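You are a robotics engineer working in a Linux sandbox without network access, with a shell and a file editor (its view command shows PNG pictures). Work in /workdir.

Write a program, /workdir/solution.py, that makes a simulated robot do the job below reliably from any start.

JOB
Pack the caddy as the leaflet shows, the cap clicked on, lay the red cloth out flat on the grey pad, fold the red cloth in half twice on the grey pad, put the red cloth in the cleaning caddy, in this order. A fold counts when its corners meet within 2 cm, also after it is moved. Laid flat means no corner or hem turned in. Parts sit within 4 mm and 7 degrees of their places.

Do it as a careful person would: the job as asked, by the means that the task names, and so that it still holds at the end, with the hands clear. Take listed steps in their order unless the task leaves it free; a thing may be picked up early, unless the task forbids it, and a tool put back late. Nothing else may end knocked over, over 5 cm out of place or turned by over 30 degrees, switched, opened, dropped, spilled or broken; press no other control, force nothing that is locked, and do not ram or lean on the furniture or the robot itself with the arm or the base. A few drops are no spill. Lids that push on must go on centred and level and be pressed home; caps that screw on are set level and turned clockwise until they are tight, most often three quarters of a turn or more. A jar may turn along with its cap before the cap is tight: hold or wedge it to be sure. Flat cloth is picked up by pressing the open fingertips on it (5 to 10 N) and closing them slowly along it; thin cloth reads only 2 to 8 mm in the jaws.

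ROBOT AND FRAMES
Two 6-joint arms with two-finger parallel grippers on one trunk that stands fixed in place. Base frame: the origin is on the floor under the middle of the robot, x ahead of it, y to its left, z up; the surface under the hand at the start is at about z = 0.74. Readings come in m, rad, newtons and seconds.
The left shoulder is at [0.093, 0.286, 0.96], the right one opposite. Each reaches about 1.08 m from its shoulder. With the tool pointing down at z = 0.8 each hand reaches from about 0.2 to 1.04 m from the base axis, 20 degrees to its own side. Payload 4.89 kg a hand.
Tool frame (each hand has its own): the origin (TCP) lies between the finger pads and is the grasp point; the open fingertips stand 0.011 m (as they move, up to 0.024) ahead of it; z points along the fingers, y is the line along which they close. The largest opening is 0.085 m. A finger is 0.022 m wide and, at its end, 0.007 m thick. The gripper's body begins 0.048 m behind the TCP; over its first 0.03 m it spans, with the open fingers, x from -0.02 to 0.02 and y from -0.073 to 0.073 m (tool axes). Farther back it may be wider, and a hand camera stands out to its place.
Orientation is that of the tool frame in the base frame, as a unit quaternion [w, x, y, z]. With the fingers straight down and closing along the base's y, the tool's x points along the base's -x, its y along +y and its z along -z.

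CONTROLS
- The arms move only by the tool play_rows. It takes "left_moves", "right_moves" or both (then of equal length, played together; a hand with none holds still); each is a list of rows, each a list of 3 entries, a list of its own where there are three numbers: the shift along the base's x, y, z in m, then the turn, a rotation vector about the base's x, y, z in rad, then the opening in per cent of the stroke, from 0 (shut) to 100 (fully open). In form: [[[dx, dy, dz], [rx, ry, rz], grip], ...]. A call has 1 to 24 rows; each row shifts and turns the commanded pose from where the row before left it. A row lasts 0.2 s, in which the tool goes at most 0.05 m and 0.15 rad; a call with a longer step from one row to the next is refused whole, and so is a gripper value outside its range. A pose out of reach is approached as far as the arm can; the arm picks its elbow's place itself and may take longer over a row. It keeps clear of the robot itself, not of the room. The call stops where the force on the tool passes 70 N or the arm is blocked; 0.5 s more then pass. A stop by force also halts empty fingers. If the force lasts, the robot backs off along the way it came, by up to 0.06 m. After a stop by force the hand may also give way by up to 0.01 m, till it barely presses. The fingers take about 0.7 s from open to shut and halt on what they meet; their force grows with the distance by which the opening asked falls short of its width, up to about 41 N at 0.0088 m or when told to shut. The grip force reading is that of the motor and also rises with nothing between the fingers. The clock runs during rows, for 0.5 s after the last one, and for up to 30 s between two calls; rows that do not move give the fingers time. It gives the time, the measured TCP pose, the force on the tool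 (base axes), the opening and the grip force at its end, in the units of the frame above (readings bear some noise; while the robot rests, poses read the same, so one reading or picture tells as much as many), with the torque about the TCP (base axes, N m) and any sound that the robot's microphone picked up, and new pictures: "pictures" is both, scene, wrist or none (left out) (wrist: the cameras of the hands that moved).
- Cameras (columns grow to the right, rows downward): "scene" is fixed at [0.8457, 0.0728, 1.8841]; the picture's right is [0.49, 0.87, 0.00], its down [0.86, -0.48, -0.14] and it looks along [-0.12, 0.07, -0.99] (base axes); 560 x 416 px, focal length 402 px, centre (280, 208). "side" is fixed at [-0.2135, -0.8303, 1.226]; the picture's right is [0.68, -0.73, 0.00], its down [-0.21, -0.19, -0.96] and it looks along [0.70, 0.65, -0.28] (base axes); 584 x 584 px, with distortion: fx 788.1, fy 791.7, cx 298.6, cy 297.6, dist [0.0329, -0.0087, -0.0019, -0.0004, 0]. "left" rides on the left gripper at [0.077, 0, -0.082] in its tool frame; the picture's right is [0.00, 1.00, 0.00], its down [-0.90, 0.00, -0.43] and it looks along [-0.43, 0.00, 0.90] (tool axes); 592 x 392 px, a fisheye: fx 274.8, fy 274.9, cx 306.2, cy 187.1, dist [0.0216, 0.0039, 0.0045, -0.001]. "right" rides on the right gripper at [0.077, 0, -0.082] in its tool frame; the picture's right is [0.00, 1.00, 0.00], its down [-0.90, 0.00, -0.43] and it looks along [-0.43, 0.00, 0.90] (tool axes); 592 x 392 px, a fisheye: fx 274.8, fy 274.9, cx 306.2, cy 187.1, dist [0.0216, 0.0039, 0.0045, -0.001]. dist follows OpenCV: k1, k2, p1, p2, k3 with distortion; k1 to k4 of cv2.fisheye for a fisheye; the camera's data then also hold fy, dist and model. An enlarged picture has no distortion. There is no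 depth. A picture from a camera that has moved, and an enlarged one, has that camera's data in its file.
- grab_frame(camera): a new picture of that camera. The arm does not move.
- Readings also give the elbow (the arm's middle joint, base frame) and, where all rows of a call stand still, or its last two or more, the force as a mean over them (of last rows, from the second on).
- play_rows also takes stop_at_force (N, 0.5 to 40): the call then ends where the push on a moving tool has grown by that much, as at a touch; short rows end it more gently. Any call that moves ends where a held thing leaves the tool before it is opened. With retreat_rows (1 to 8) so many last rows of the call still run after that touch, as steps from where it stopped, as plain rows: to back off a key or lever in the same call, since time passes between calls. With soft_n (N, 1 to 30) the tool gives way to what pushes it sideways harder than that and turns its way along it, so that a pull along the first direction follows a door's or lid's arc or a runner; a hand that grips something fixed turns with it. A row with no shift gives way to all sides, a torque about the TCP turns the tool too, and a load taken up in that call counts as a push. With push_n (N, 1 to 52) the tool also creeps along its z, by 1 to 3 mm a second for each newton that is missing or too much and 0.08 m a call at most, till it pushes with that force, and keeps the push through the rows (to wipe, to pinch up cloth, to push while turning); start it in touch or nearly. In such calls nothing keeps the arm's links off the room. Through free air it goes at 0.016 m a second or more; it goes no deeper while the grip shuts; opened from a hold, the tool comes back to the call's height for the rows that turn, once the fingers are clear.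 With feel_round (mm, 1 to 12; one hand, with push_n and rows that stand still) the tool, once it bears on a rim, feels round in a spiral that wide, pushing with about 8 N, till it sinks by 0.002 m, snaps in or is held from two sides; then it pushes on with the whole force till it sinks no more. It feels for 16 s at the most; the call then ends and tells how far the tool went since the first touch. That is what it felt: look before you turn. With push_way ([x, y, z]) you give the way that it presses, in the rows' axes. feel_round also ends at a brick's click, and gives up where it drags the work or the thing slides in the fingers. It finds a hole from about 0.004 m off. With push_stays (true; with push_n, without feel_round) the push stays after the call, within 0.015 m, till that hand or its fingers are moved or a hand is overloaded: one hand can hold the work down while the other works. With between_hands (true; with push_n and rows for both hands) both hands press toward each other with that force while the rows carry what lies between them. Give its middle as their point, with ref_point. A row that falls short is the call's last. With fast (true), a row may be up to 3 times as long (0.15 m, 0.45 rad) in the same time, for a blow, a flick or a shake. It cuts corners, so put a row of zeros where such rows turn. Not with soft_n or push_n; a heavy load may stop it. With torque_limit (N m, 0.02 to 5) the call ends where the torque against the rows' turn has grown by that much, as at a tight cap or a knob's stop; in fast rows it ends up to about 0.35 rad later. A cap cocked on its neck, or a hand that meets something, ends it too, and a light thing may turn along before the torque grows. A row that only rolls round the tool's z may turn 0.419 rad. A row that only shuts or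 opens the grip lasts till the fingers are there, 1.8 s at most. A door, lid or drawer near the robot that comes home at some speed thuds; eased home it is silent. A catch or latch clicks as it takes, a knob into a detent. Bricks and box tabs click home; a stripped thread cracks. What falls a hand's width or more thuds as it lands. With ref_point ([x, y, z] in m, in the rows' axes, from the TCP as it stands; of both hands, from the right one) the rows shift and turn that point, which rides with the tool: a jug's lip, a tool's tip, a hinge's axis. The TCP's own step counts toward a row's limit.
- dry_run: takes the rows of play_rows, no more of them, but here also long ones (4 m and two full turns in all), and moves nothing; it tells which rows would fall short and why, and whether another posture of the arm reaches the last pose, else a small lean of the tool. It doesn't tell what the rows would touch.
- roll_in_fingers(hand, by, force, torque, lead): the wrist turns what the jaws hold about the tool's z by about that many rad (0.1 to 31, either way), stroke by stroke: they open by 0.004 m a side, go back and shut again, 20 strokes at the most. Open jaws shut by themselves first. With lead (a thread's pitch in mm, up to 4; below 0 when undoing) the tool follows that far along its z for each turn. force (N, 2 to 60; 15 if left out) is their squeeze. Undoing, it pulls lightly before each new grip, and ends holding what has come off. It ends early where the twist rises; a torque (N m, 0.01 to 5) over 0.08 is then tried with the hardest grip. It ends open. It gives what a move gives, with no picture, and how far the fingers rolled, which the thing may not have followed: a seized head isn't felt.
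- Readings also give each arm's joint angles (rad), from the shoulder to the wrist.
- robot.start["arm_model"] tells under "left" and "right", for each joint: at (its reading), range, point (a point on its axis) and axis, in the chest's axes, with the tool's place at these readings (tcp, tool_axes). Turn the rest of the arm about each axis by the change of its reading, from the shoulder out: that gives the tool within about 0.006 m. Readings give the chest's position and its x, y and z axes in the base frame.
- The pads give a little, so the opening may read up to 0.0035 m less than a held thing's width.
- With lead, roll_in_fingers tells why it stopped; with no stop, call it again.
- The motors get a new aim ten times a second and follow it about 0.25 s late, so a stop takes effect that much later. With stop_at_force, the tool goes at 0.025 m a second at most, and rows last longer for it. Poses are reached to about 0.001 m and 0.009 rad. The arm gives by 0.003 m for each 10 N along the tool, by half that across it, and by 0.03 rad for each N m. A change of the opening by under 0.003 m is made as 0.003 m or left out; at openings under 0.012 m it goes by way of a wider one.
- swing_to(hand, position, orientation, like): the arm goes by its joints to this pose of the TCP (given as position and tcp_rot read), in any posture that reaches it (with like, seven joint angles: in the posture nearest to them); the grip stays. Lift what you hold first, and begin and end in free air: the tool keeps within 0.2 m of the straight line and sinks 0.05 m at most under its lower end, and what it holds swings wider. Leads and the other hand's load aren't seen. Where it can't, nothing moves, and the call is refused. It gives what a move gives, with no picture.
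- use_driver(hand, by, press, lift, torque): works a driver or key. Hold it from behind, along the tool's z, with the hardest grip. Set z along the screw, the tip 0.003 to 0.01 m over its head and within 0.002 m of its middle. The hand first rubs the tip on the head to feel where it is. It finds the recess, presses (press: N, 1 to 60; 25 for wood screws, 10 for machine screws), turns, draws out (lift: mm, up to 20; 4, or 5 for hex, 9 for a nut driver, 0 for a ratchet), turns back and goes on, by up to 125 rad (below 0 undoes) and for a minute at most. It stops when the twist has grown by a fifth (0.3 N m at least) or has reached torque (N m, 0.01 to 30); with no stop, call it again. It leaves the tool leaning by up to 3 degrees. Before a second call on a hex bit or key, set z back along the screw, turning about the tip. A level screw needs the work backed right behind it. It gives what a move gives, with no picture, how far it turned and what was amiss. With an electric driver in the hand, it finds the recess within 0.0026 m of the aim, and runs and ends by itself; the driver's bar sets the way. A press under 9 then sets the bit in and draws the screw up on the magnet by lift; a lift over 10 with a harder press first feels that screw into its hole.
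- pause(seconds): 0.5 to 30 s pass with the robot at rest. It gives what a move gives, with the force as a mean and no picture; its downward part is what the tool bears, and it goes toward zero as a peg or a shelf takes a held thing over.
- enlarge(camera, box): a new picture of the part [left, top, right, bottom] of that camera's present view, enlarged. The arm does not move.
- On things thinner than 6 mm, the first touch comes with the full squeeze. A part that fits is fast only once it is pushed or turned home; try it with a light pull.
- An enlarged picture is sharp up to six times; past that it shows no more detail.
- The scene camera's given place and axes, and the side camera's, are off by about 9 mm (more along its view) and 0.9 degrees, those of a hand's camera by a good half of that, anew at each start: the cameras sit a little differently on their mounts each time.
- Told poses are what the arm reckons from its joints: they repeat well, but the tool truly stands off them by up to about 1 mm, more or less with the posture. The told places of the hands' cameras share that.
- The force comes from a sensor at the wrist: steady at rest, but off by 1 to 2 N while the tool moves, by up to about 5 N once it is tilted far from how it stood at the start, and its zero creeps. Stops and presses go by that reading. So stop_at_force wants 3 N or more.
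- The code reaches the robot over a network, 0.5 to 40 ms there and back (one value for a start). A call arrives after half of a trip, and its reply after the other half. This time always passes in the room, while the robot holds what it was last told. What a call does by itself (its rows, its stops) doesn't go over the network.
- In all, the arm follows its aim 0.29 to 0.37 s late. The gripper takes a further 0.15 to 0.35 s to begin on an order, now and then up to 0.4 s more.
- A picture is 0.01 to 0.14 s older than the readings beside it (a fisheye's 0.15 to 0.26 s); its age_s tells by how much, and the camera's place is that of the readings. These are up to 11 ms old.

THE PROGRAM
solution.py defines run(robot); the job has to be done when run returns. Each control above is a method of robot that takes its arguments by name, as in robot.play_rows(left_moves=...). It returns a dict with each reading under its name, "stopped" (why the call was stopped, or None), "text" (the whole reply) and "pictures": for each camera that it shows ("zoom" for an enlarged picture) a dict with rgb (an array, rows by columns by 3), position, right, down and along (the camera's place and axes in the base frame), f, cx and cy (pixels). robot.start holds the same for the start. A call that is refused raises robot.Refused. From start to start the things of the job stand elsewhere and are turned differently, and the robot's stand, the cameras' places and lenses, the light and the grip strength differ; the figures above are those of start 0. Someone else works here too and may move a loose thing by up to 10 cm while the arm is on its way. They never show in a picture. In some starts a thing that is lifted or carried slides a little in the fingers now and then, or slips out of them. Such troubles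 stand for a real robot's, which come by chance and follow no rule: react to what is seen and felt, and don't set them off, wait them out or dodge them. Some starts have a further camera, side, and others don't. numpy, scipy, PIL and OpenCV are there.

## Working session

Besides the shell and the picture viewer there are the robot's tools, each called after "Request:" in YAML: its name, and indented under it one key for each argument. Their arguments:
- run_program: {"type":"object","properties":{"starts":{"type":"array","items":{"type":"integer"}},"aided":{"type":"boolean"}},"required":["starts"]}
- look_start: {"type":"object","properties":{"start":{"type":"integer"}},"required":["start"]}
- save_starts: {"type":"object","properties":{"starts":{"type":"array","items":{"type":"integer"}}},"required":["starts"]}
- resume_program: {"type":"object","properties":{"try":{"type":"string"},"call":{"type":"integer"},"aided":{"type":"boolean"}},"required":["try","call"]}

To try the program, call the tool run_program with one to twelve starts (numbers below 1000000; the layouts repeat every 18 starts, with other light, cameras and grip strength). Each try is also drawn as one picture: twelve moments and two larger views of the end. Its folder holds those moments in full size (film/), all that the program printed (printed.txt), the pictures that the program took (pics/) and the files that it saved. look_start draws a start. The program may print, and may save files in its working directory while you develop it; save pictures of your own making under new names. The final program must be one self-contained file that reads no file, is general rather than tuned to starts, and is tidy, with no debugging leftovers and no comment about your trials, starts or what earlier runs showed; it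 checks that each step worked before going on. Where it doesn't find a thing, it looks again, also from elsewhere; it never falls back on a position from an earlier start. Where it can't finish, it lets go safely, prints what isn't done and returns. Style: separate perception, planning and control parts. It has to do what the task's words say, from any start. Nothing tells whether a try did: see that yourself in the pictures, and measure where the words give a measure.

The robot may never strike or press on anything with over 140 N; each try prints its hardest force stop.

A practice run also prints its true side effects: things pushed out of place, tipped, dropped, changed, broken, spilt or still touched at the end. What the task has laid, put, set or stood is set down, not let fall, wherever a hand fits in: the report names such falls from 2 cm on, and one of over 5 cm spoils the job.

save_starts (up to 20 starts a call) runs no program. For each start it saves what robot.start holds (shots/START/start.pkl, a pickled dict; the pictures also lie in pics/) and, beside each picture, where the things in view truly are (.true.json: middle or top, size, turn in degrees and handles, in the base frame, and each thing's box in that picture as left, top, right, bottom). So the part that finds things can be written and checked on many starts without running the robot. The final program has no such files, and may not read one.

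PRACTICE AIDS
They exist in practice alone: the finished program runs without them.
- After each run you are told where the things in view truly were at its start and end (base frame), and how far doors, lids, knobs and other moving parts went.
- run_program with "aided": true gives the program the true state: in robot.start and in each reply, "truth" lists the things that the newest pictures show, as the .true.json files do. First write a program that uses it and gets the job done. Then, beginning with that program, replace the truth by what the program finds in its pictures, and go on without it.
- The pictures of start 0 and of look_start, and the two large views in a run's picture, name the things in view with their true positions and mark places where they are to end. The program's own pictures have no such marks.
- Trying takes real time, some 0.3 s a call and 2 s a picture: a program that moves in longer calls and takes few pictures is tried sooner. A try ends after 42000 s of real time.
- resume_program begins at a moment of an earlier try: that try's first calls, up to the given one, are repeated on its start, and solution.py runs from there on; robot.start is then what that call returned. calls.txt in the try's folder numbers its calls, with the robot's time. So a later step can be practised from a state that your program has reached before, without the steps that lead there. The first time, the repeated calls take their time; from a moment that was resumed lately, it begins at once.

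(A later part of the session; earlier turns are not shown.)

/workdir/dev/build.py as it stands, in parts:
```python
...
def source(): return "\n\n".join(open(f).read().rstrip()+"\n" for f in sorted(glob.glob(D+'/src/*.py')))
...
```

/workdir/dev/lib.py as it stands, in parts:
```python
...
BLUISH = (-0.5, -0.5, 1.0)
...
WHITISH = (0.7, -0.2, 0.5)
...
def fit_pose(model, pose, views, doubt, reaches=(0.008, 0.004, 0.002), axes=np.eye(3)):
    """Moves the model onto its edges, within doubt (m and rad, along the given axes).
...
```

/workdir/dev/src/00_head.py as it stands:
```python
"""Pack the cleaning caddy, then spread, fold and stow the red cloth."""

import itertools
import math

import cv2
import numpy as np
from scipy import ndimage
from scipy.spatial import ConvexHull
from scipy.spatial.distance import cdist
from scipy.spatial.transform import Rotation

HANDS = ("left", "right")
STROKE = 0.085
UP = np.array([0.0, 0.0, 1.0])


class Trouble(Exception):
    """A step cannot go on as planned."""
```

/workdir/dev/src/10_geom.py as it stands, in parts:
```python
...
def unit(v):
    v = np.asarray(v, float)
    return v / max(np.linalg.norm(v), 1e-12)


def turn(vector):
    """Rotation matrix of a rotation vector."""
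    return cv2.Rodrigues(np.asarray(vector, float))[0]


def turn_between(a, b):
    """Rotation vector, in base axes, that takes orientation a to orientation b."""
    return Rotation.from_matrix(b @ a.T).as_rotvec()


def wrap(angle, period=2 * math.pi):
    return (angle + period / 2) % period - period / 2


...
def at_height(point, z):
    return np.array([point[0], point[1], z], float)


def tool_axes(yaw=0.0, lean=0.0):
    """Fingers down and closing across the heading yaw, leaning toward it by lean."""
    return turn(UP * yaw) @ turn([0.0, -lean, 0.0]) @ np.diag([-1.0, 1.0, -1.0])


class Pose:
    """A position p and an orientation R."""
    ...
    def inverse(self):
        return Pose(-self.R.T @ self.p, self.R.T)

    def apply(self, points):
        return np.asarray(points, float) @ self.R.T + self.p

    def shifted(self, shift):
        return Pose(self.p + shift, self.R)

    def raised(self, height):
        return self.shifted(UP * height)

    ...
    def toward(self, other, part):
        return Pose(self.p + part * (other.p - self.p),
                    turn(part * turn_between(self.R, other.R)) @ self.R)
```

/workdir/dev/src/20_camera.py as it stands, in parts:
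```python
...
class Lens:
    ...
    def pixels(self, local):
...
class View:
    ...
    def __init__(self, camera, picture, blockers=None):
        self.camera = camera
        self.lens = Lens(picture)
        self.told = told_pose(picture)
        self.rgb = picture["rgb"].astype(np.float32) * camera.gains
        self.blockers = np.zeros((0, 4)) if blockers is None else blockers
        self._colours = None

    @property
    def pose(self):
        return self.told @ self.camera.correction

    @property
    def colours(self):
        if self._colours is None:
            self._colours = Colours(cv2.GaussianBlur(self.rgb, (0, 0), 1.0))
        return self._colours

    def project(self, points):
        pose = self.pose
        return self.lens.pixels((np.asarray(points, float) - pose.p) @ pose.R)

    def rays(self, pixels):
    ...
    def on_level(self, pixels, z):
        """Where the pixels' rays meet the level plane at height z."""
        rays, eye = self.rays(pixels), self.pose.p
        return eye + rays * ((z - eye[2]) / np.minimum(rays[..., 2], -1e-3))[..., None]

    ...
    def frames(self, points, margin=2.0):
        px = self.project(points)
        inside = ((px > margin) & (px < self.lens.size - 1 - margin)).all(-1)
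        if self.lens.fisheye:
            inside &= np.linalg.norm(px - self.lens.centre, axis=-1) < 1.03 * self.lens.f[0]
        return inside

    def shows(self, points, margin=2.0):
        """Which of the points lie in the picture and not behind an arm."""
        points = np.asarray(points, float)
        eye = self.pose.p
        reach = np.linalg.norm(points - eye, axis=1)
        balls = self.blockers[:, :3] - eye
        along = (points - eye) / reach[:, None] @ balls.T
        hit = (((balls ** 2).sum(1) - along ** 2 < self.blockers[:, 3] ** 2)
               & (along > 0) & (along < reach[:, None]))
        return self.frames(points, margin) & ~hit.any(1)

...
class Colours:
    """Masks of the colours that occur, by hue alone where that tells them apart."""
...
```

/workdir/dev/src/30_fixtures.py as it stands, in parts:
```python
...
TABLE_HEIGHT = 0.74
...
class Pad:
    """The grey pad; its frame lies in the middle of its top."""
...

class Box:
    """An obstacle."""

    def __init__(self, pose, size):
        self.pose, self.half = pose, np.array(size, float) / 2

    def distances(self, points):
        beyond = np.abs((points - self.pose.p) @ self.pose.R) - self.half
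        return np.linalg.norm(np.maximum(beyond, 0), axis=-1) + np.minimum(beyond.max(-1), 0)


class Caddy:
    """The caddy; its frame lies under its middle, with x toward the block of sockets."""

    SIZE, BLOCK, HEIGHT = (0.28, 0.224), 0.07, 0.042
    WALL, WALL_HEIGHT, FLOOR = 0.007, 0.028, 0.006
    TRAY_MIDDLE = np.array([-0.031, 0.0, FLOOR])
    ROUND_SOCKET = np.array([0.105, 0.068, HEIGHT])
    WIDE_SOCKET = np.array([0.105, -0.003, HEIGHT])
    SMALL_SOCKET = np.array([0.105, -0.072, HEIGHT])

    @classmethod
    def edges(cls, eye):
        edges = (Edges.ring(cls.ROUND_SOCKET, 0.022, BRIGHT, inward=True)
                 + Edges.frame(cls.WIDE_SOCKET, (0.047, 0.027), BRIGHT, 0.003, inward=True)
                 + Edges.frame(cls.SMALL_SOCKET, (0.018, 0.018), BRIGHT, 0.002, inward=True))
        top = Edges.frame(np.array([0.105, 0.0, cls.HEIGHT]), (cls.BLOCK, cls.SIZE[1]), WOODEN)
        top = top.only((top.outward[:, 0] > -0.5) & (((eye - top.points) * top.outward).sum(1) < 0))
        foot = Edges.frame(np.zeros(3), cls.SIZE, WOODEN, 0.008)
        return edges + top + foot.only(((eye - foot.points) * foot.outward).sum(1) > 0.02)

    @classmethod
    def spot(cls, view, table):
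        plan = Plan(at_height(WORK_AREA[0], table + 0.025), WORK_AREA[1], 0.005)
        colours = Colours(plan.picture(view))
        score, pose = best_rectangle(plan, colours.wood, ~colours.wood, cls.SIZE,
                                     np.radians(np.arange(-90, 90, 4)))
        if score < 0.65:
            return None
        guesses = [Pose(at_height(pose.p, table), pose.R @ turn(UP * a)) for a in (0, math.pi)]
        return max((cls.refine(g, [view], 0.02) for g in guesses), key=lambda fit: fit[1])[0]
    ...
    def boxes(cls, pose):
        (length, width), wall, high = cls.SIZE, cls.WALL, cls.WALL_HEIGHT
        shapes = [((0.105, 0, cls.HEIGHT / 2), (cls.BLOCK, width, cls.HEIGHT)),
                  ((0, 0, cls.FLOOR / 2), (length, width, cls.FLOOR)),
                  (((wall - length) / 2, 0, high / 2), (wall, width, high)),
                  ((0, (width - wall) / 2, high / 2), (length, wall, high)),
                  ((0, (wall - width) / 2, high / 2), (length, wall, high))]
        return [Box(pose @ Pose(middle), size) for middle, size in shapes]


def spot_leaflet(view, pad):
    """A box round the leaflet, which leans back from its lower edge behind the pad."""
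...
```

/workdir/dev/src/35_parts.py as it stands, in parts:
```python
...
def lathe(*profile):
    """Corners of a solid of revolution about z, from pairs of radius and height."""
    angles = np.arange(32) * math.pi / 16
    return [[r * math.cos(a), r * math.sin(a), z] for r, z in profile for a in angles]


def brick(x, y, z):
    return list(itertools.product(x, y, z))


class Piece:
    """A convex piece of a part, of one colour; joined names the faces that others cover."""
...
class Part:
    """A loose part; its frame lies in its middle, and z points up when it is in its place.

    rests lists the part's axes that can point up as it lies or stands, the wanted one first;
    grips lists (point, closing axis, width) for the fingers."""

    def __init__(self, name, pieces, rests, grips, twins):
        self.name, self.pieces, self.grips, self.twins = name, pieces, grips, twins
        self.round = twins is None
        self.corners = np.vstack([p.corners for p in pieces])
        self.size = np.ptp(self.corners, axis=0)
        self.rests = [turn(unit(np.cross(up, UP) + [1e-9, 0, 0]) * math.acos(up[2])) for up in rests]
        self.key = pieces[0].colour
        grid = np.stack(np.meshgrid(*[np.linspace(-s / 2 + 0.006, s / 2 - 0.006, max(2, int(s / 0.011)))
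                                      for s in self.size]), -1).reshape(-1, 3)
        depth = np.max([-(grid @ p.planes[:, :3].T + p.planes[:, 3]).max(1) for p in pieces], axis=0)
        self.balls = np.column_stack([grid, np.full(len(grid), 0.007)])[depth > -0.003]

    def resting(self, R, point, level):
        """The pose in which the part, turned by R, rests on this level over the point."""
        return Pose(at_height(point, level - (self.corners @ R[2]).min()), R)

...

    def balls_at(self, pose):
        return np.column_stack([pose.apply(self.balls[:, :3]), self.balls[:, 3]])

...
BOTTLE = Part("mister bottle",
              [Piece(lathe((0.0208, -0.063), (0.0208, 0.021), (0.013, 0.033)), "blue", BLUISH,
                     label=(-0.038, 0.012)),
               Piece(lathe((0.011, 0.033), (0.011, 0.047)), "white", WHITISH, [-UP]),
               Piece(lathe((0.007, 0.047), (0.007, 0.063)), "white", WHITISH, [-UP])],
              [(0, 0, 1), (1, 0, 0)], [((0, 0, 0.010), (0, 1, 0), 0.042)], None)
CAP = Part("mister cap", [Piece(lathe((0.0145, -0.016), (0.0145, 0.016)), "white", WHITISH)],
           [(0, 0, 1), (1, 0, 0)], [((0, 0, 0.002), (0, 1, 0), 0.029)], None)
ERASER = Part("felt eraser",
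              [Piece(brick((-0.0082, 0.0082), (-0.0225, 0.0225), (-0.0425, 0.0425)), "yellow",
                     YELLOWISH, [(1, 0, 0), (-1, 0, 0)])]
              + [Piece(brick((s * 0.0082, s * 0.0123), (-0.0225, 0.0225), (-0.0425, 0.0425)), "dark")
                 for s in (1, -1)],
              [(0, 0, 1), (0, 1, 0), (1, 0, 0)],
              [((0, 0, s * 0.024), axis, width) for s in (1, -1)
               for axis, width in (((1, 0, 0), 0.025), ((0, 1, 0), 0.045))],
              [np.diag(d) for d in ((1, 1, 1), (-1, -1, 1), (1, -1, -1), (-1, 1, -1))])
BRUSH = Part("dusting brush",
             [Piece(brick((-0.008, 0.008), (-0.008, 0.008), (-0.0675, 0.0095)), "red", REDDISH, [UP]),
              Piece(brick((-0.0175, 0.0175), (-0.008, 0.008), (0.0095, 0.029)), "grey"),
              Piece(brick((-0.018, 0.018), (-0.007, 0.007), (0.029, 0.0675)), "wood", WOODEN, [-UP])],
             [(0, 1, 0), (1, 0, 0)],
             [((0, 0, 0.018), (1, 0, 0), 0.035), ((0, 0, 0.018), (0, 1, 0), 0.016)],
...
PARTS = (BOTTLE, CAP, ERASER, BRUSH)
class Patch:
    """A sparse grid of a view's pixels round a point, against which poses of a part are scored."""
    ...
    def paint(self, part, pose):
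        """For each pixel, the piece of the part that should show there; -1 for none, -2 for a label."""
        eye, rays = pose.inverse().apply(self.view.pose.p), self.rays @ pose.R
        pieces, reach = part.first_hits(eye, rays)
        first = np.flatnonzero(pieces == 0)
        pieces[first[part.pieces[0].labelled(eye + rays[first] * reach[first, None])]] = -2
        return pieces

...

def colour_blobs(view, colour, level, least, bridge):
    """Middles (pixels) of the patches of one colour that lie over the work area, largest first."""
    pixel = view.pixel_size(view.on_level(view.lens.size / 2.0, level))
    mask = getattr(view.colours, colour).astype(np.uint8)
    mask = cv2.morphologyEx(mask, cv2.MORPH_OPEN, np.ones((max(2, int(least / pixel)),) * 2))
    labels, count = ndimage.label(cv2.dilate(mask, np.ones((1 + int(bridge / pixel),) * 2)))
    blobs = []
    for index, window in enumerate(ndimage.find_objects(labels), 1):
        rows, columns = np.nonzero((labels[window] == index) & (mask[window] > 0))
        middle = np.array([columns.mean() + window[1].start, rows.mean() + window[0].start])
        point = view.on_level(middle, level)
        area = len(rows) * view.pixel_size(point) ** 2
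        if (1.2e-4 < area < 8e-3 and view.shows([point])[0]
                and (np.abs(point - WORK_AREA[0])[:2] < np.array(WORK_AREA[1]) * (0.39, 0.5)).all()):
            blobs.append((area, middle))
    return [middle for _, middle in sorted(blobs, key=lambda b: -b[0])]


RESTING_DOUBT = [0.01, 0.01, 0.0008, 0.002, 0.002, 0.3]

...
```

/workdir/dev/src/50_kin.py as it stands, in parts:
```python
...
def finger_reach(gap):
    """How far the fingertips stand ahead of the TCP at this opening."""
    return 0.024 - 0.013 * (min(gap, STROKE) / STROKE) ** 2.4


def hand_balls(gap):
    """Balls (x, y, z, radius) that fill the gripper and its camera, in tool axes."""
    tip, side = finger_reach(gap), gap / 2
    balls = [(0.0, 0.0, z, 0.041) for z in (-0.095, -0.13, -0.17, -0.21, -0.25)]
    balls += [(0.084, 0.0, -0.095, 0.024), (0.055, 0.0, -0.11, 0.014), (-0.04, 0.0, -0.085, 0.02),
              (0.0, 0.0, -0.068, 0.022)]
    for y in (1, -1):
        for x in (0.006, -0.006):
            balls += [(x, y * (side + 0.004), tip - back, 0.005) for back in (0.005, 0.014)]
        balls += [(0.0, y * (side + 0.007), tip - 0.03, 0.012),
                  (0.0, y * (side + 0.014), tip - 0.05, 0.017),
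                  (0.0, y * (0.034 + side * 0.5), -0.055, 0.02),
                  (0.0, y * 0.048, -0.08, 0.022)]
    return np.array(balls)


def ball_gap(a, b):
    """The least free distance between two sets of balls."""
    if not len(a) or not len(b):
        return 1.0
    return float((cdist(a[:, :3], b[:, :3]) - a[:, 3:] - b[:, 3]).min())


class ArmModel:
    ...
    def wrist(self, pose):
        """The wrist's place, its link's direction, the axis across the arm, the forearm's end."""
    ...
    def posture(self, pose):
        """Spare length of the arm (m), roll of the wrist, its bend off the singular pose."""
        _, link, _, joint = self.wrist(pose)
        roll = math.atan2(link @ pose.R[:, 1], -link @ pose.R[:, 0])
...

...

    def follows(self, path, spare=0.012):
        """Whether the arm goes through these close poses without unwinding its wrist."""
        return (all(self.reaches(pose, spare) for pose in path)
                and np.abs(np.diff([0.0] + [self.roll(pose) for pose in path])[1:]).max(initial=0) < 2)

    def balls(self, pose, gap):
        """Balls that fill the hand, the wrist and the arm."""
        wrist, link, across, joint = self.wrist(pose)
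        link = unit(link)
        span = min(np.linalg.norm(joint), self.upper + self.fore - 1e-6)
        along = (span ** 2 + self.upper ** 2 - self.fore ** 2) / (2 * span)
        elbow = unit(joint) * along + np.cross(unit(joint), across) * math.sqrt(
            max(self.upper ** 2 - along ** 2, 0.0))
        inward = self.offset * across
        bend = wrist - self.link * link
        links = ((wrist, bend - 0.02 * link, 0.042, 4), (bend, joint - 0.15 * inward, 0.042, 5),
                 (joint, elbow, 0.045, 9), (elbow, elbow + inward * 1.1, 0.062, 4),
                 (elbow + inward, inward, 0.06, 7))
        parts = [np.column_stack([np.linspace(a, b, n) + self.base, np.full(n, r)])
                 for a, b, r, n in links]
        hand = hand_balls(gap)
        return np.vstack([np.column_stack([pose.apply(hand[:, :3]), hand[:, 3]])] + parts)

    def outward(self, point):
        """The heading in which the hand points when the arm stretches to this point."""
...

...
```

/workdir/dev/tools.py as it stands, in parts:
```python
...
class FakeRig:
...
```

View /workdir/v/a.png

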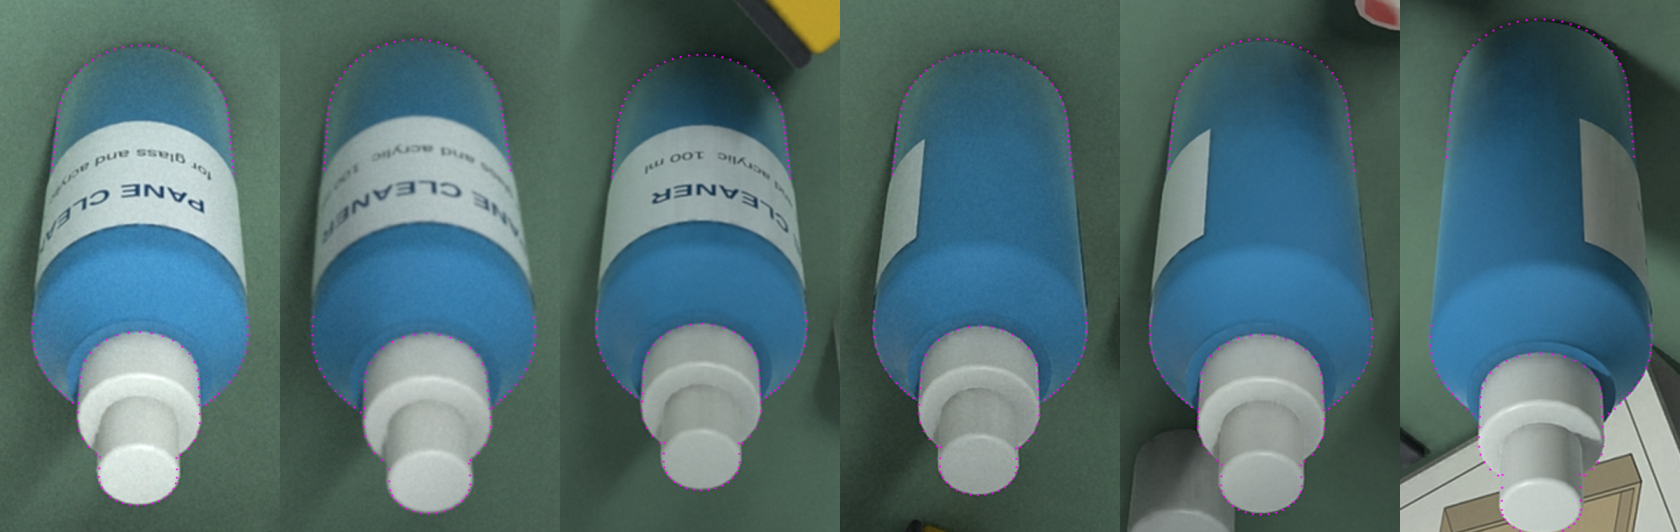

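```bash
cd /workdir/dev; python3 - <<'E'
import re
def sub(f,a,b):
    s=open(f).read(); assert s.count(a)==1,(f,a,s.count(a)); open(f,'w').write(s.replace(a,b))
# geometry: Box lives with the geometry now
s=open('src/30_fixtures.py').read()
i=s.index('class Box:'); j=s.index('class Caddy:')
open('src/30_fixtures.py','w').write(s[:i]+s[j:])
open('src/10_geom.py','a').write('''

class Box:
    """An obstacle; a round one is a cylinder about its own z."""

    def __init__(self, pose, size, is_round=False):
        self.pose, self.half, self.round = pose, np.array(size, float) / 2, is_round


class Boxes:
    """Several boxes, stacked so that many points are tested at once."""

    def __init__(self, boxes):
        self.p = np.reshape([b.pose.p for b in boxes], (-1, 3))
        self.R = np.reshape([b.pose.R for b in boxes], (-1, 3, 3))
        self.half = np.reshape([b.half for b in boxes], (-1, 3))
        self.round = np.array([b.round for b in boxes], bool)

    def local(self, points):
        return (np.reshape(points, (1, -1, 3)) - self.p[:, None]) @ self.R

    def distances(self, points):
        """From each point to the nearest box; below zero inside."""
        local = np.abs(self.local(points))
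        local[self.round, :, 0] = np.linalg.norm(local[self.round, :, :2], axis=-1)
        local[self.round, :, 1] = 0.0
        beyond = local - self.half[:, None]
        return (np.linalg.norm(np.maximum(beyond, 0), axis=-1)
                + np.minimum(beyond.max(-1), 0)).min(0, initial=1.0)

    def gap(self, balls):
        return float((self.distances(balls[:, :3]) - balls[:, 3]).min())

    def hide(self, eye, points):
        """Which of the points lie inside a box, or behind one as seen from the eye."""
        start = self.local(eye)
        way = self.local(points) - start
        way[np.abs(way) < 1e-9] = 1e-9
        a, b = ((side * self.half[:, None] - start) / way for side in (1, -1))
        enters, leaves = np.minimum(a, b).max(-1), np.maximum(a, b).min(-1)
        return ((enters < np.minimum(leaves, 1.0)) & (leaves > 0)).any(0)
''')
sub('src/00_head.py','import itertools\n','import copy\nimport heapq\nimport itertools\n')
sub('src/20_camera.py','''        self._colours = None

    @property
    def pose''','''        self.screens = Boxes([])
        self.colours = Colours(cv2.GaussianBlur(self.rgb, (0, 0), 1.0))

    def behind(self, boxes):
        """The same view, in which what these boxes cover counts as hidden."""
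        view = copy.copy(self)
        view.screens = Boxes(boxes)
        return view

    @property
    def pose''')
sub('src/20_camera.py','''    @property
    def colours(self):
        if self._colours is None:
            self._colours = Colours(cv2.GaussianBlur(self.rgb, (0, 0), 1.0))
        return self._colours

''','')
sub('src/20_camera.py','''        """Which of the points lie in the picture and not behind an arm."""''','''        """Which of the points lie in the picture and are not hidden."""''')
sub('src/20_camera.py','return self.frames(points, margin) & ~hit.any(1)','return self.frames(points, margin) & ~hit.any(1) & ~self.screens.hide(eye, points)')
sub('src/35_parts.py','''              [Piece(lathe((0.0208, -0.063), (0.0208, 0.021), (0.013, 0.033)), "blue", BLUISH,
                     label=(-0.038, 0.012)),
               Piece(lathe((0.011, 0.033), (0.011, 0.047)), "white", WHITISH, [-UP]),
               Piece(lathe((0.007, 0.047), (0.007, 0.063)), "white", WHITISH, [-UP])],
              [(0, 0, 1), (1, 0, 0)], [((0, 0, 0.010), (0, 1, 0), 0.042)], None)''','''              [Piece(lathe((0.021, -0.063), (0.021, 0.0242), (0.0177, 0.0298), (0.012, 0.0366)),
                     "blue", BLUISH, [UP], label=(-0.033, 0.018)),
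               Piece(lathe((0.011, 0.0366), (0.011, 0.0488)), "white", WHITISH, [-UP]),
               Piece(lathe((0.0067, 0.0488), (0.0067, 0.063)), "white", WHITISH, [-UP])],
              [(0, 0, 1), (1, 0, 0)], [((0, 0, 0.012), (0, 1, 0), 0.042)], None)''')
sub('src/35_parts.py','''              [((0, 0, s * 0.024), axis, width) for s in (1, -1)
               for axis, width in (((1, 0, 0), 0.025), ((0, 1, 0), 0.045))],''','''              [((0, 0, 0.026), (1, 0, 0), 0.025), ((0, 0, 0.026), (0, 1, 0), 0.045)],''')
sub('src/35_parts.py','''        self.name, self.pieces, self.grips, self.twins = name, pieces, grips, twins
        self.round = twins is None
''','''        self.name, self.pieces, self.grips = name, pieces, grips
        self.round = twins is None
        self.twins = [turn(UP * k * math.pi / 12) for k in range(24)] if self.round else twins
''')
sub('src/35_parts.py','''    grips lists (point, closing axis, width) for the fingers."""''','''    grips lists (point, closing axis, width) for the fingers; twins lists the turns that leave it
    as it is, or is None for a round part."""''')
sub('src/35_parts.py','''    def balls_at(self, pose):''','''    def boxes(self, pose):
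        return [Box(pose @ Pose((p.corners.min(0) + p.corners.max(0)) / 2),
                    np.ptp(p.corners, axis=0), self.round) for p in self.pieces]

    def nearest_twin(self, pose, like):
        """The pose that looks like the first and is turned most like the second."""
        if self.round:
            tilt = np.cross(like.R[:, 2], pose.R[:, 2])
            angle = math.atan2(np.linalg.norm(tilt), like.R[:, 2] @ pose.R[:, 2])
            return Pose(pose.p, turn(unit(tilt + 1e-9 * like.R[:, 0]) * angle) @ like.R)
        return Pose(pose.p, max((pose.R @ t for t in self.twins),
                                key=lambda R: np.trace(R.T @ like.R)))

    def offset(self, pose, other):
        """How far (m, rad) the part is from one pose to the other."""
        return (np.linalg.norm(pose.p - other.p),
                np.linalg.norm(turn_between(self.nearest_twin(pose, other).R, other.R)))

    def balls_at(self, pose):''')
s=open('src/35_parts.py').read()
i=s.index('RESTING_DOUBT =')
open('src/35_parts.py','w').write(s[:i]+'''def refine_part(part, pose, views, doubt=(0.01, 0.01, 0.0008, 0.002, 0.002, 0.3), axes=np.eye(3),
                reaches=(0.01, 0.005, 0.0025, 0.0015)):
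    """The pose near this one that fits the views best, and a score for it (0 to 1)."""
    pose, share = fit_pose(part, pose, views, doubt, reaches, axes)
    patches = [Patch(view, pose.p, 0.6 * part.size.max() + 0.012) for view in views]
    return pose, 0.6 * max(patch.likeness(part, pose) for patch in patches) + 0.4 * share


def spot_part(part, view, level_at):
    """The resting pose of the part that fits the view best, and its score (0 to 1)."""
    best = (None, 0.0)
    for middle in colour_blobs(view, part.key)[:8]:
        guesses = []
        for number, rest in enumerate(part.rests):
            anchor = view.on_level(middle, part.resting(rest, UP, TABLE_HEIGHT).p[2])
            level = level_at(anchor)
            patch = Patch(view, anchor, part.size.max() * (0.9 if part is BRUSH else 0.75) + 0.01, 36)
            half_turn = part is ERASER or part is CAP
            yaws = [0.0] if part.round and not number else np.arange(0, 6.28 / (1 + half_turn), 0.3927)
            for yaw in yaws:
                pose = part.resting(turn(UP * yaw) @ rest, anchor, level)
                drawn = patch.pixels[patch.paint(part, pose) == 0]
                if len(drawn):
                    pose = pose.shifted(view.on_level(middle, pose.p[2])
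                                        - view.on_level(drawn.mean(0), pose.p[2]))
                    guesses.append((patch.likeness(part, pose) - 0.04 * number, number, pose))
        for likeness, number, pose in sorted(guesses, key=lambda g: -g[0])[:5]:
            if likeness > 0.3:
                pose, score = refine_part(part, pose, [view])
                best = max(best, (pose, score - 0.04 * number), key=lambda b: b[1])
        if best[1] > 0.8:
            break
    return best
''')
sub('src/35_parts.py','''def colour_blobs(view, colour, level, least, bridge):
    """Middles (pixels) of the patches of one colour that lie over the work area, largest first."""
''','''def colour_blobs(view, colour):
    """Middles (pixels) of the patches of one colour that lie over the work area, largest first."""
    least, bridge = {"white": (0.015, 0.0), "red": (0.009, 0.0), "blue": (0.004, 0.05),
                     "yellow": (0.003, 0.004)}[colour]
    level = TABLE_HEIGHT + 0.02
''')
E
cat > src/55_room.py <<'E'
class Room:
    """What stands where, as far as it is known."""

    SEATS = {BOTTLE: Pose([0.105, 0.068, Caddy.FLOOR + 0.063]),
             CAP: Pose([0.105, 0.068, Caddy.FLOOR + 0.114]),
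             ERASER: Pose([0.105, -0.003, Caddy.FLOOR + 0.0425], turn(UP * math.pi / 2)),
             BRUSH: Pose([0.105, -0.072, Caddy.FLOOR + 0.0675], turn(UP * math.pi / 2))}

    def __init__(self):
        self.pad = self.caddy = self.leaflet = self.heap = None
        self.loose = {}
        self.packed = set()

    @property
    def table(self):
        return self.pad.p[2] - Pad.THICKNESS

    def seat(self, part):
        return self.caddy @ self.SEATS[part]

    def level_at(self, points):
        """Height of the table, the pad or the caddy's floor under the points."""
        level = np.where((np.abs(self.pad.inverse().apply(points)[..., :2]) < Pad.SIDE / 2).all(-1),
                         self.pad.p[2], self.table)
        if self.caddy is None:
            return level
        inside = np.abs(self.caddy.inverse().apply(points)[..., :2]) < np.array(Caddy.SIZE) / 2
        return np.where(inside.all(-1), self.table + Caddy.FLOOR, level)

    def part_boxes(self, without=None):
        poses = {**self.loose, **{part: self.seat(part) for part in self.packed}}
        return [box for part, pose in poses.items() if part is not without
                for box in part.boxes(pose)]

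    def boxes(self, without=None, cloth=True):
        """All that stands up from the table."""
        return (self.part_boxes(without) + ([] if self.caddy is None else Caddy.boxes(self.caddy))
                + [box for box in (self.leaflet, self.heap if cloth else None) if box is not None])


def glide(arm, a, b):
    """Close poses from a to b, along which the wrist stays inside its range."""
    tilt = np.cross(a.R[:, 2], b.R[:, 2])
    tilt = unit(tilt) * math.atan2(np.linalg.norm(tilt), a.R[:, 2] @ b.R[:, 2])
    first, last = arm.roll(a), arm.roll(b)

    def between(count):
        return [arm.rolled(a.p + t * (b.p - a.p), turn(t * tilt) @ a.R[:, 2], first + t * (last - first))
                for t in np.arange(count + 1) / count]

    rough = between(8)
    swing = max(np.linalg.norm(turn_between(p.R, q.R)) for p, q in zip(rough, rough[1:])) * 8
    return between(max(1, math.ceil(np.linalg.norm(b.p - a.p) / 0.043), math.ceil(swing / 0.13)))[1:]


def plan_route(arm, start, goal, gap, room, other_arm, load=None):
    """The lowest path from start to goal that keeps clear; load is (part, its pose in the tool)."""
    boxes = Boxes(room.boxes(without=load and load[0]))

    def clearance(pose):
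        balls = arm.balls(pose, gap)
        if load:
            balls = np.vstack([balls, load[0].balls_at(pose @ load[1])])
        return min(boxes.gap(balls), (balls[:, 2] - balls[:, 3]).min() - room.pad.p[2],
                   ball_gap(balls, other_arm) - 0.01)

    def clear(a, path, margin):
        return all(arm.reaches(q, 0.004) and clearance(q) > margin
                   and clearance(p.toward(q, 0.5)) > margin for p, q in zip([a] + path, path))

    at_start, at_goal = clearance(start) - 0.003, clearance(goal) - 0.003
    for margin, drawn_in in ((0.028, 0.0), (0.028, 0.15), (0.012, 0.0), (0.012, 0.15), (0.012, 0.3)):
        for height in np.arange(min(start.p[2], goal.p[2]), 1.3, 0.025):
            up, over = (arm.drawn_in(Pose(at_height(q.p, max(height, q.p[2])), q.R)) for q in (start, goal))
            middle = glide(arm, up, over)
            if drawn_in:
                hub = arm.drawn_in(middle[len(middle) // 2], drawn_in)
                middle = glide(arm, up, hub) + glide(arm, hub, over)
            rise, fall = (glide(arm, a, b) if np.linalg.norm(a.p - b.p) > 1e-6 else []
                          for a, b in ((start, up), (over, goal)))
            if (clear(up, middle, margin) and clear(start, rise, min(margin, at_start))
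                    and clear(over, fall, min(margin, at_goal))):
                return rise + middle + fall
    raise Trouble("no free way for the hand")


def plan_look(arm, mount, target, distance, room, yaws=(0.0, 0.6, -0.6, 1.2, -1.2), leans=None):
    """A pose from which the hand's camera looks at the target from this far; None if there is none."""
    boxes = Boxes(room.boxes())
    for lean in np.arange(-0.2, 0.9, 0.1) if leans is None else leans:
        for yaw in yaws:
            R = tool_axes(arm.outward(target) + yaw, lean)
            pose = Pose(target - R @ (distance * mount.R[:, 2] + mount.p), R)
            if arm.reaches(pose, 0.02) and boxes.gap(arm.balls(pose, STROKE)) > 0.035:
                return pose
    return None
E
cat > src/57_grasps.py <<'E'
# ======================================================================================
# Planning: grasps, and the moves that take a part to its seat
# ======================================================================================

STAND_OFF = 0.07


def backed_off(tool, distance):
    return tool.shifted(-distance * tool.R[:, 2])


class Grasp:
    """Where the tool is in a part's frame; depth is how far the fingertips pass the grip point."""

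    def __init__(self, tool, width, depth):
        self.tool, self.width, self.depth = tool, width, depth
        self.opening = min(width + 0.02, STROKE)
        side, tip = width / 2 + 0.007, finger_reach(width)
        self.fingertips = np.array(brick((-0.011, 0.011), (-side, side), (tip,)))

    @classmethod
    def all_of(cls, part):
        grasps, shape = [], Boxes(part.boxes(Pose(np.zeros(3))))
        for point, axis, width in part.grips:
            for angle, depth in itertools.product(np.radians(np.arange(0, 360, 10)),
                                                  (0.019, 0.013, 0.008, 0.003, -0.001)):
                along = turn(angle * np.array(axis)) @ -UP
                tool = Pose(np.array(point) - along * (finger_reach(width) - depth),
                            np.column_stack([np.cross(axis, along), axis, along]))
                grasp = cls(tool, width, depth)
                if shape.gap(placed_balls(tool, grasp.opening)) > 0.003:
                    grasps.append(grasp)
        return grasps


class Transfer:
    """One hand takes a part from one pose to another; each is the twin that the grasp refers to."""

    def __init__(self, hand, grasp, source, target, cost):
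        self.hand, self.grasp, self.source, self.target, self.cost = hand, grasp, source, target, cost


class PartPlanner:
    """Finds the hands and grasps that take one part to its seat, by way of the pad if need be."""

    def __init__(self, part, arms, room):
        self.part, self.arms, self.room = part, arms, room
        self.grasps = Grasp.all_of(part)

    def cost(self, arm, grasp, tool, hard, soft):
        """How awkward it is to hold the part with the tool at this pose; None where it cannot be."""
        if tool.R[2, 2] > -0.3 or abs(tool.R[2, 1]) > 0.14 or not arm.reaches(tool):
            return None
        tips = tool.apply(grasp.fingertips)
        ground = (tips[:, 2] - self.room.level_at(tips)).min()
        if ground < 0.0015 or not (arm.reaches(backed_off(tool, STAND_OFF), 0.008)
                                   and arm.reaches(tool.raised(0.055), 0.008)):
            return None
        balls = arm.balls(tool, grasp.opening)
        body = balls[(balls[:, :3] - tool.p) @ tool.R[:, 2] < -0.02]
        swept = np.vstack([balls, placed_balls(backed_off(tool, 0.035), grasp.opening),
                           placed_balls(backed_off(tool, STAND_OFF), grasp.opening)])
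        free = min(hard.gap(swept), (body[:, 2] - body[:, 3]).min() - self.room.pad.p[2])
        if free < 0.003:
            return None
        spare, roll, _ = arm.posture(tool)
        return (0.6 * math.acos(-tool.R[2, 2]) ** 2 + 0.03 * roll ** 2 + 60 * max(0.02 - free, 0)
                + 10 * max(0.03 - spare, 0) + 10 * np.clip(0.01 - soft.gap(swept), 0, 0.04)
                + 30 * (0.019 - grasp.depth) + 60 * max(0.004 - ground, 0) + 3 * abs(tool.R[2, 1]))

    def holds(self, pose):
        """For each hand and grasp that can hold the part at this pose: the cost and the best twin."""
        hard = Boxes(self.room.boxes(without=self.part, cloth=False))
        soft = Boxes([self.room.heap] if self.room.heap else [])
        options = {}
        for hand, arm in self.arms.items():
            if np.linalg.norm(pose.p - arm.base) > 1.16:
                continue
            for twin in (Pose(pose.p, pose.R @ t) for t in self.part.twins):
                for grasp in self.grasps:
                    cost = self.cost(arm, grasp, twin @ grasp.tool, hard, soft)
                    if cost is not None and cost < options.get((hand, grasp), (np.inf,))[0]:
                        options[hand, grasp] = (cost, twin)
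        return options

    def relay_point(self):
        """A free place on the pad that both hands reach."""
        boxes = Boxes(self.room.boxes(without=self.part))
        points = self.room.pad.apply(brick(np.arange(-0.1, 0.11, 0.02), np.arange(-0.1, 0.11, 0.02), (0,)))
        farthest = np.max([np.linalg.norm(points - arm.base, axis=1) for arm in self.arms.values()], axis=0)
        return points[np.argmin(farthest - 3 * np.minimum(boxes.distances(points + 0.02 * UP), 0.11))]

    def first_transfer(self, pose):
        """The first move of the cheapest sequence from this pose to the seat."""
        places = [pose, self.room.seat(self.part)]
        options = [self.holds(p) for p in places]
        point = self.relay_point()
        for number, rest in enumerate([None] + self.part.rests[:2]):
            if rest is not None:
                alike = self.part.round and rest[2, 2] > 0.9
                stops = [self.part.resting(turn(UP * yaw) @ rest, point, point[2])
                         for yaw in ([0.0] if alike else np.radians(np.arange(0, 360, 30)))]
                options += [self.holds(stop) for stop in stops]
            transfer, total = self.cheapest(options)
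            if transfer and (number or total < 6.0):
                return transfer
        raise Trouble("no hand can take the %s where it is" % self.part.name)

    @staticmethod
    def cheapest(options):
        """Shortest way from the first place to the second: its first move, and its cost."""
        def link(a, b):
            key = min(a.keys() & b.keys(), key=lambda k: a[k][0] + b[k][0], default=None)
            return key and Transfer(*key, a[key][1], b[key][1], 2.0 + a[key][0] + b[key][0])

        queue, done, order = [(0.0, 0, 0, None)], set(), itertools.count(1)
        while queue:
            total, _, place, first = heapq.heappop(queue)
            if place == 1:
                return first, total
            if place not in done:
                done.add(place)
                for other in set(range(len(options))) - done:
                    move = link(options[place], options[other])
                    if move:
                        heapq.heappush(queue, (total + move.cost, next(order), other, first or move))
        return None, np.inf
E
python3 - <<'E'
def sub(f,a,b):
    s=open(f).read(); assert s.count(a)==1,(f,a,s.count(a)); open(f,'w').write(s.replace(a,b))
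f='/workdir/dev/src/50_kin.py'
sub(f,'def hand_balls(gap):','@functools.lru_cache(maxsize=64)\ndef hand_balls(gap):')
sub('/workdir/dev/src/00_head.py','import heapq\n','import functools\nimport heapq\n')
sub(f,'def ball_gap(a, b):','''def placed_balls(tool, gap):
    balls = hand_balls(round(gap, 3))
    return np.column_stack([tool.apply(balls[:, :3]), balls[:, 3]])


def ball_gap(a, b):''')
sub(f,'''        hand = hand_balls(gap)
        return np.vstack([np.column_stack([pose.apply(hand[:, :3]), hand[:, 3]])] + parts)
''','''        return np.vstack([placed_balls(pose, gap)] + parts)

    def rolled(self, point, along, roll):
        """The pose at this point, with the fingers along this direction and the wrist at this roll."""
        link = unit(self.wrist(Pose(point, np.column_stack([along] * 3)))[1])
        x = -math.cos(roll) * link - math.sin(roll) * np.cross(along, link)
        return Pose(point, np.column_stack([x, np.cross(along, x), along]))

    def drawn_in(self, pose, least=0.0):
        """The pose, shifted toward the arm's base by that much or as far as it takes to reach it."""
        inward, roll = unit(at_height(self.base - pose.p, 0.0)), self.roll(pose)
        for shift in np.arange(least, 0.5, 0.01):
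            near = self.rolled(pose.p + shift * inward, pose.R[:, 2], roll)
            if self.posture(near)[0] > 0.006:
                break
        return near
''')
s=open(f).read(); i=s.index('    def follows('); j=s.index('    def balls(')
open(f,'w').write(s[:i]+s[j:])
sub('/workdir/dev/src/30_fixtures.py','''                  ((0, 0, cls.FLOOR / 2), (length, width, cls.FLOOR)),
''','')
E
cat > t_plan.py <<'E'
from tools import *
import time
for s in map(int,sys.argv[1:]):
    st=pickle.load(open(f'/workdir/shots/{s}/start.pkl','rb')); R=FakeRig(st)
    T={}
    for f in glob.glob(f'/workdir/shots/{s}/pics/*.true.json'):
        d=json.load(open(f))
        for t in (d if isinstance(d,list) else d['things']):
            T.setdefault(t['name'],{}).update(t)
    room=Room(); room.pad=Pose(T['grey pad']['top']); c=T['cleaning caddy']
    room.caddy=Pose(at_height(c['centre'],0.74)); room.leaflet=spot_leaflet(R.view('scene',st['pictures']['scene']),room.pad)
    room.leaflet=Box(Pose(room.pad.apply([0.2,0,0]),turn([0,0.55,0]))@Pose([0.05,0,0.16]),(0.1,0.46,0.38))
    cl=T['red cloth']; room.heap=Box(Pose(cl['centre']),(0.16,0.22,0.06))
    for p in PARTS:
        t=T[p.name]; yaw=math.radians(t.get('yaw',0))
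        if p is ERASER: yaw+=math.pi/2
        R0=p.rests[0]
        if p is BRUSH:
            R0=turn([-math.pi/2,0,0]).T; yaw=wrap(yaw-math.pi/2,math.pi)
        room.loose[p]=p.resting(turn(UP*yaw)@R0,t['centre'],0.74)
    print(s,room.pad.p)
    for p in PARTS:
        pl=PartPlanner(p,R.arms,room)
        for k in range(4):
            t0=time.time()
            try: tr=pl.first_transfer(room.loose[p])
            except Trouble as e: print('   !!!!!',e,room.loose[p].p); break
            a,b=tr.source@tr.grasp.tool,tr.target@tr.grasp.tool; arm=R.arms[tr.hand]; t1=time.time()
            other=R.arms['left' if tr.hand=='right' else 'right'].balls(Pose([0.45,0.5 if tr.hand=='right' else -0.5,1.05],tool_axes()),0.085)
            final=np.linalg.norm(tr.target.p-room.seat(p).p)<0.001
            try: rt=plan_route(arm,a.raised(0.03),b.raised(0.055 if final else 0.03),tr.grasp.width,room,other,(p,tr.grasp.tool.inverse())); top=max(q.p[2] for q in rt)
            except Trouble as e: top=-1; rt=[]
            ln=lambda q:round(math.degrees(math.acos(-q.R[2,2])))
            print(f'  {p.name:14s}{tr.hand:6s} cost {tr.cost:.1f} w {tr.grasp.width} d {tr.grasp.depth} from {a.p.round(3)} lean {ln(a)} roll {arm.roll(a):.1f} to {b.p.round(3)} lean {ln(b)} roll {arm.roll(b):.1f} top {top:.3f} n {len(rt)} {t1-t0:.1f}s {time.time()-t1:.1f}s')
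            if final: break
            room.loose[p]=tr.target
        del room.loose[p]; room.packed.add(p)
E
python3 build.py; cat ../shots/0/pics/000_scene.true.json | tr -d ' \n' | head -c 1800; echo; time python3 t_plan.py 0 1
```

```text
1295 lines
{"time_s":0.0,"things":[{"name":"misterbottle","centre":[0.941,0.324,0.803],"size":[0.042,0.042,0.126],"yaw":94.0,"tilt":0,"foot_top_z":[0.74,0.866],"box":[370,238,393,255]},{"name":"felteraser","centre":[1.09,0.382,0.782],"size":[0.025,0.045,0.085],"yaw":-89.0,"tilt":0,"foot_top_z":[0.74,0.825],"box":[415,274,443,295]},{"name":"dustingbrush","centre":[0.65,0.346,0.748],"size":[0.038,0.016,0.135],"yaw":19.0,"tilt":90,"foot_top_z":[0.74,0.756],"box":[311,136,349,176]},{"name":"mistercap","centre":[0.953,0.391,0.756],"size":[0.029,0.029,0.032],"yaw":-151.0,"tilt":0,"foot_top_z":[0.74,0.772],"box":[394,233,408,244]},{"name":"redcloth","centre":[0.791,0.266,0.763],"corners":[[0.757,0.362,0.745],[0.745,0.141,0.745],[0.783,0.121,0.745],[0.804,0.354,0.791]],"top_z":0.805,"own_corners":[[0.757,0.362,0.745],[0.829,0.303,0.746],[0.745,0.141,0.745],[0.738,0.3,0.745]],"lies_open":0.21,"box":[286,185,365,234]},{"name":"greypad","top":[0.78,0.015,0.744],"size":[0.356,0.356],"yaw":-90.0},{"name":"cleaningcaddy","top":[0.739,-0.295,0.746],"size":[0.21,0.203],"yaw":-90.0},{"name":"cleaningcaddy","centre":[0.77,-0.295,0.761],"size":[0.224,0.28,0.042],"yaw":-90.0,"tilt":0,"foot_top_z":[0.74,0.782],"box":[89,240,213,376]}]}
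0 [0.78  0.015 0.744]
  mister bottle left   cost 2.7 w 0.042 d 0.019 from [0.939 0.324 0.817] lean 40 roll -0.0 to [ 0.874 -0.226  0.823] lean 40 roll 0.2 top 0.897 n 16 1.7s 0.1s
  mister cap    left   cost 3.9 w 0.029 d 0.008 from [0.944 0.394 0.77 ] lean 40 roll 0.4 to [ 0.868 -0.22   0.874] lean 40 roll 0.2 top 0.950 n 20 1.6s 0.1s
  felt eraser   left   cost 2.6 w 0.045 d 0.019 from [1.089 0.382 0.81 ] lean 40 roll 0.1 to [ 0.679 -0.005  0.814] lean 40 roll -0.4 top 0.915 n 18 6.0s 0.1s
  felt eraser   right  cost 2.3 w 0.045 d 0.019 from [ 0.68  -0.005  0.815] lean 10 roll 0.4 to [ 0.875 -0.298  0.817] lean 10 roll 1.5 top 0.995 n 20 0.6s 0.1s
  dusting brush right  cost 4.3 w 0.035 d -0.001 from [0.619 0.335 0.766] lean 40 roll -2.7 to [ 0.857 -0.367  0.847] lean 50 roll -0.1 top 0.996 n 35 0.2s 0.2s
1 [ 0.78  -0.135  0.744]
  mister bottle right  cost 2.3 w 0.042 d 0.019 from [0.872 0.125 0.817] lean 30 roll -0.1 to [ 0.874 -0.377  0.823] lean 30 roll -0.1 top 0.897 n 15 1.8s 0.1s
  mister cap    left   cost 2.9 w 0.029 d 0.013 from [1.008 0.219 0.767] lean 20 roll 0.8 to [ 0.677 -0.073  0.771] lean 20 roll 0.0 top 0.847 n 15 2.8s 0.0s
  mister cap    right  cost 3.0 w 0.029 d 0.013 from [ 0.68  -0.075  0.772] lean 0 roll 0.1 to [ 0.875 -0.377  0.872] lean 0 roll -0.1 top 0.952 n 14 2.7s 0.1s
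  felt eraser   right  cost 3.8 w 0.045 d 0.013 from [0.889 0.223 0.814] lean 50 roll 0.0 to [ 0.875 -0.454  0.82 ] lean 50 roll -2.2 top 0.994 n 23 0.4s 0.2s
  dusting brush right  cost 4.7 w 0.035 d -0.001 from [0.669 0.139 0.77 ] lean 20 roll 0.6 to [ 0.853 -0.517  0.84 ] lean 70 roll -0.1 top 0.975 n 23 0.2s 0.2s
real	0m21.009s
user	0m20.366s
sys	0m0.149s
```

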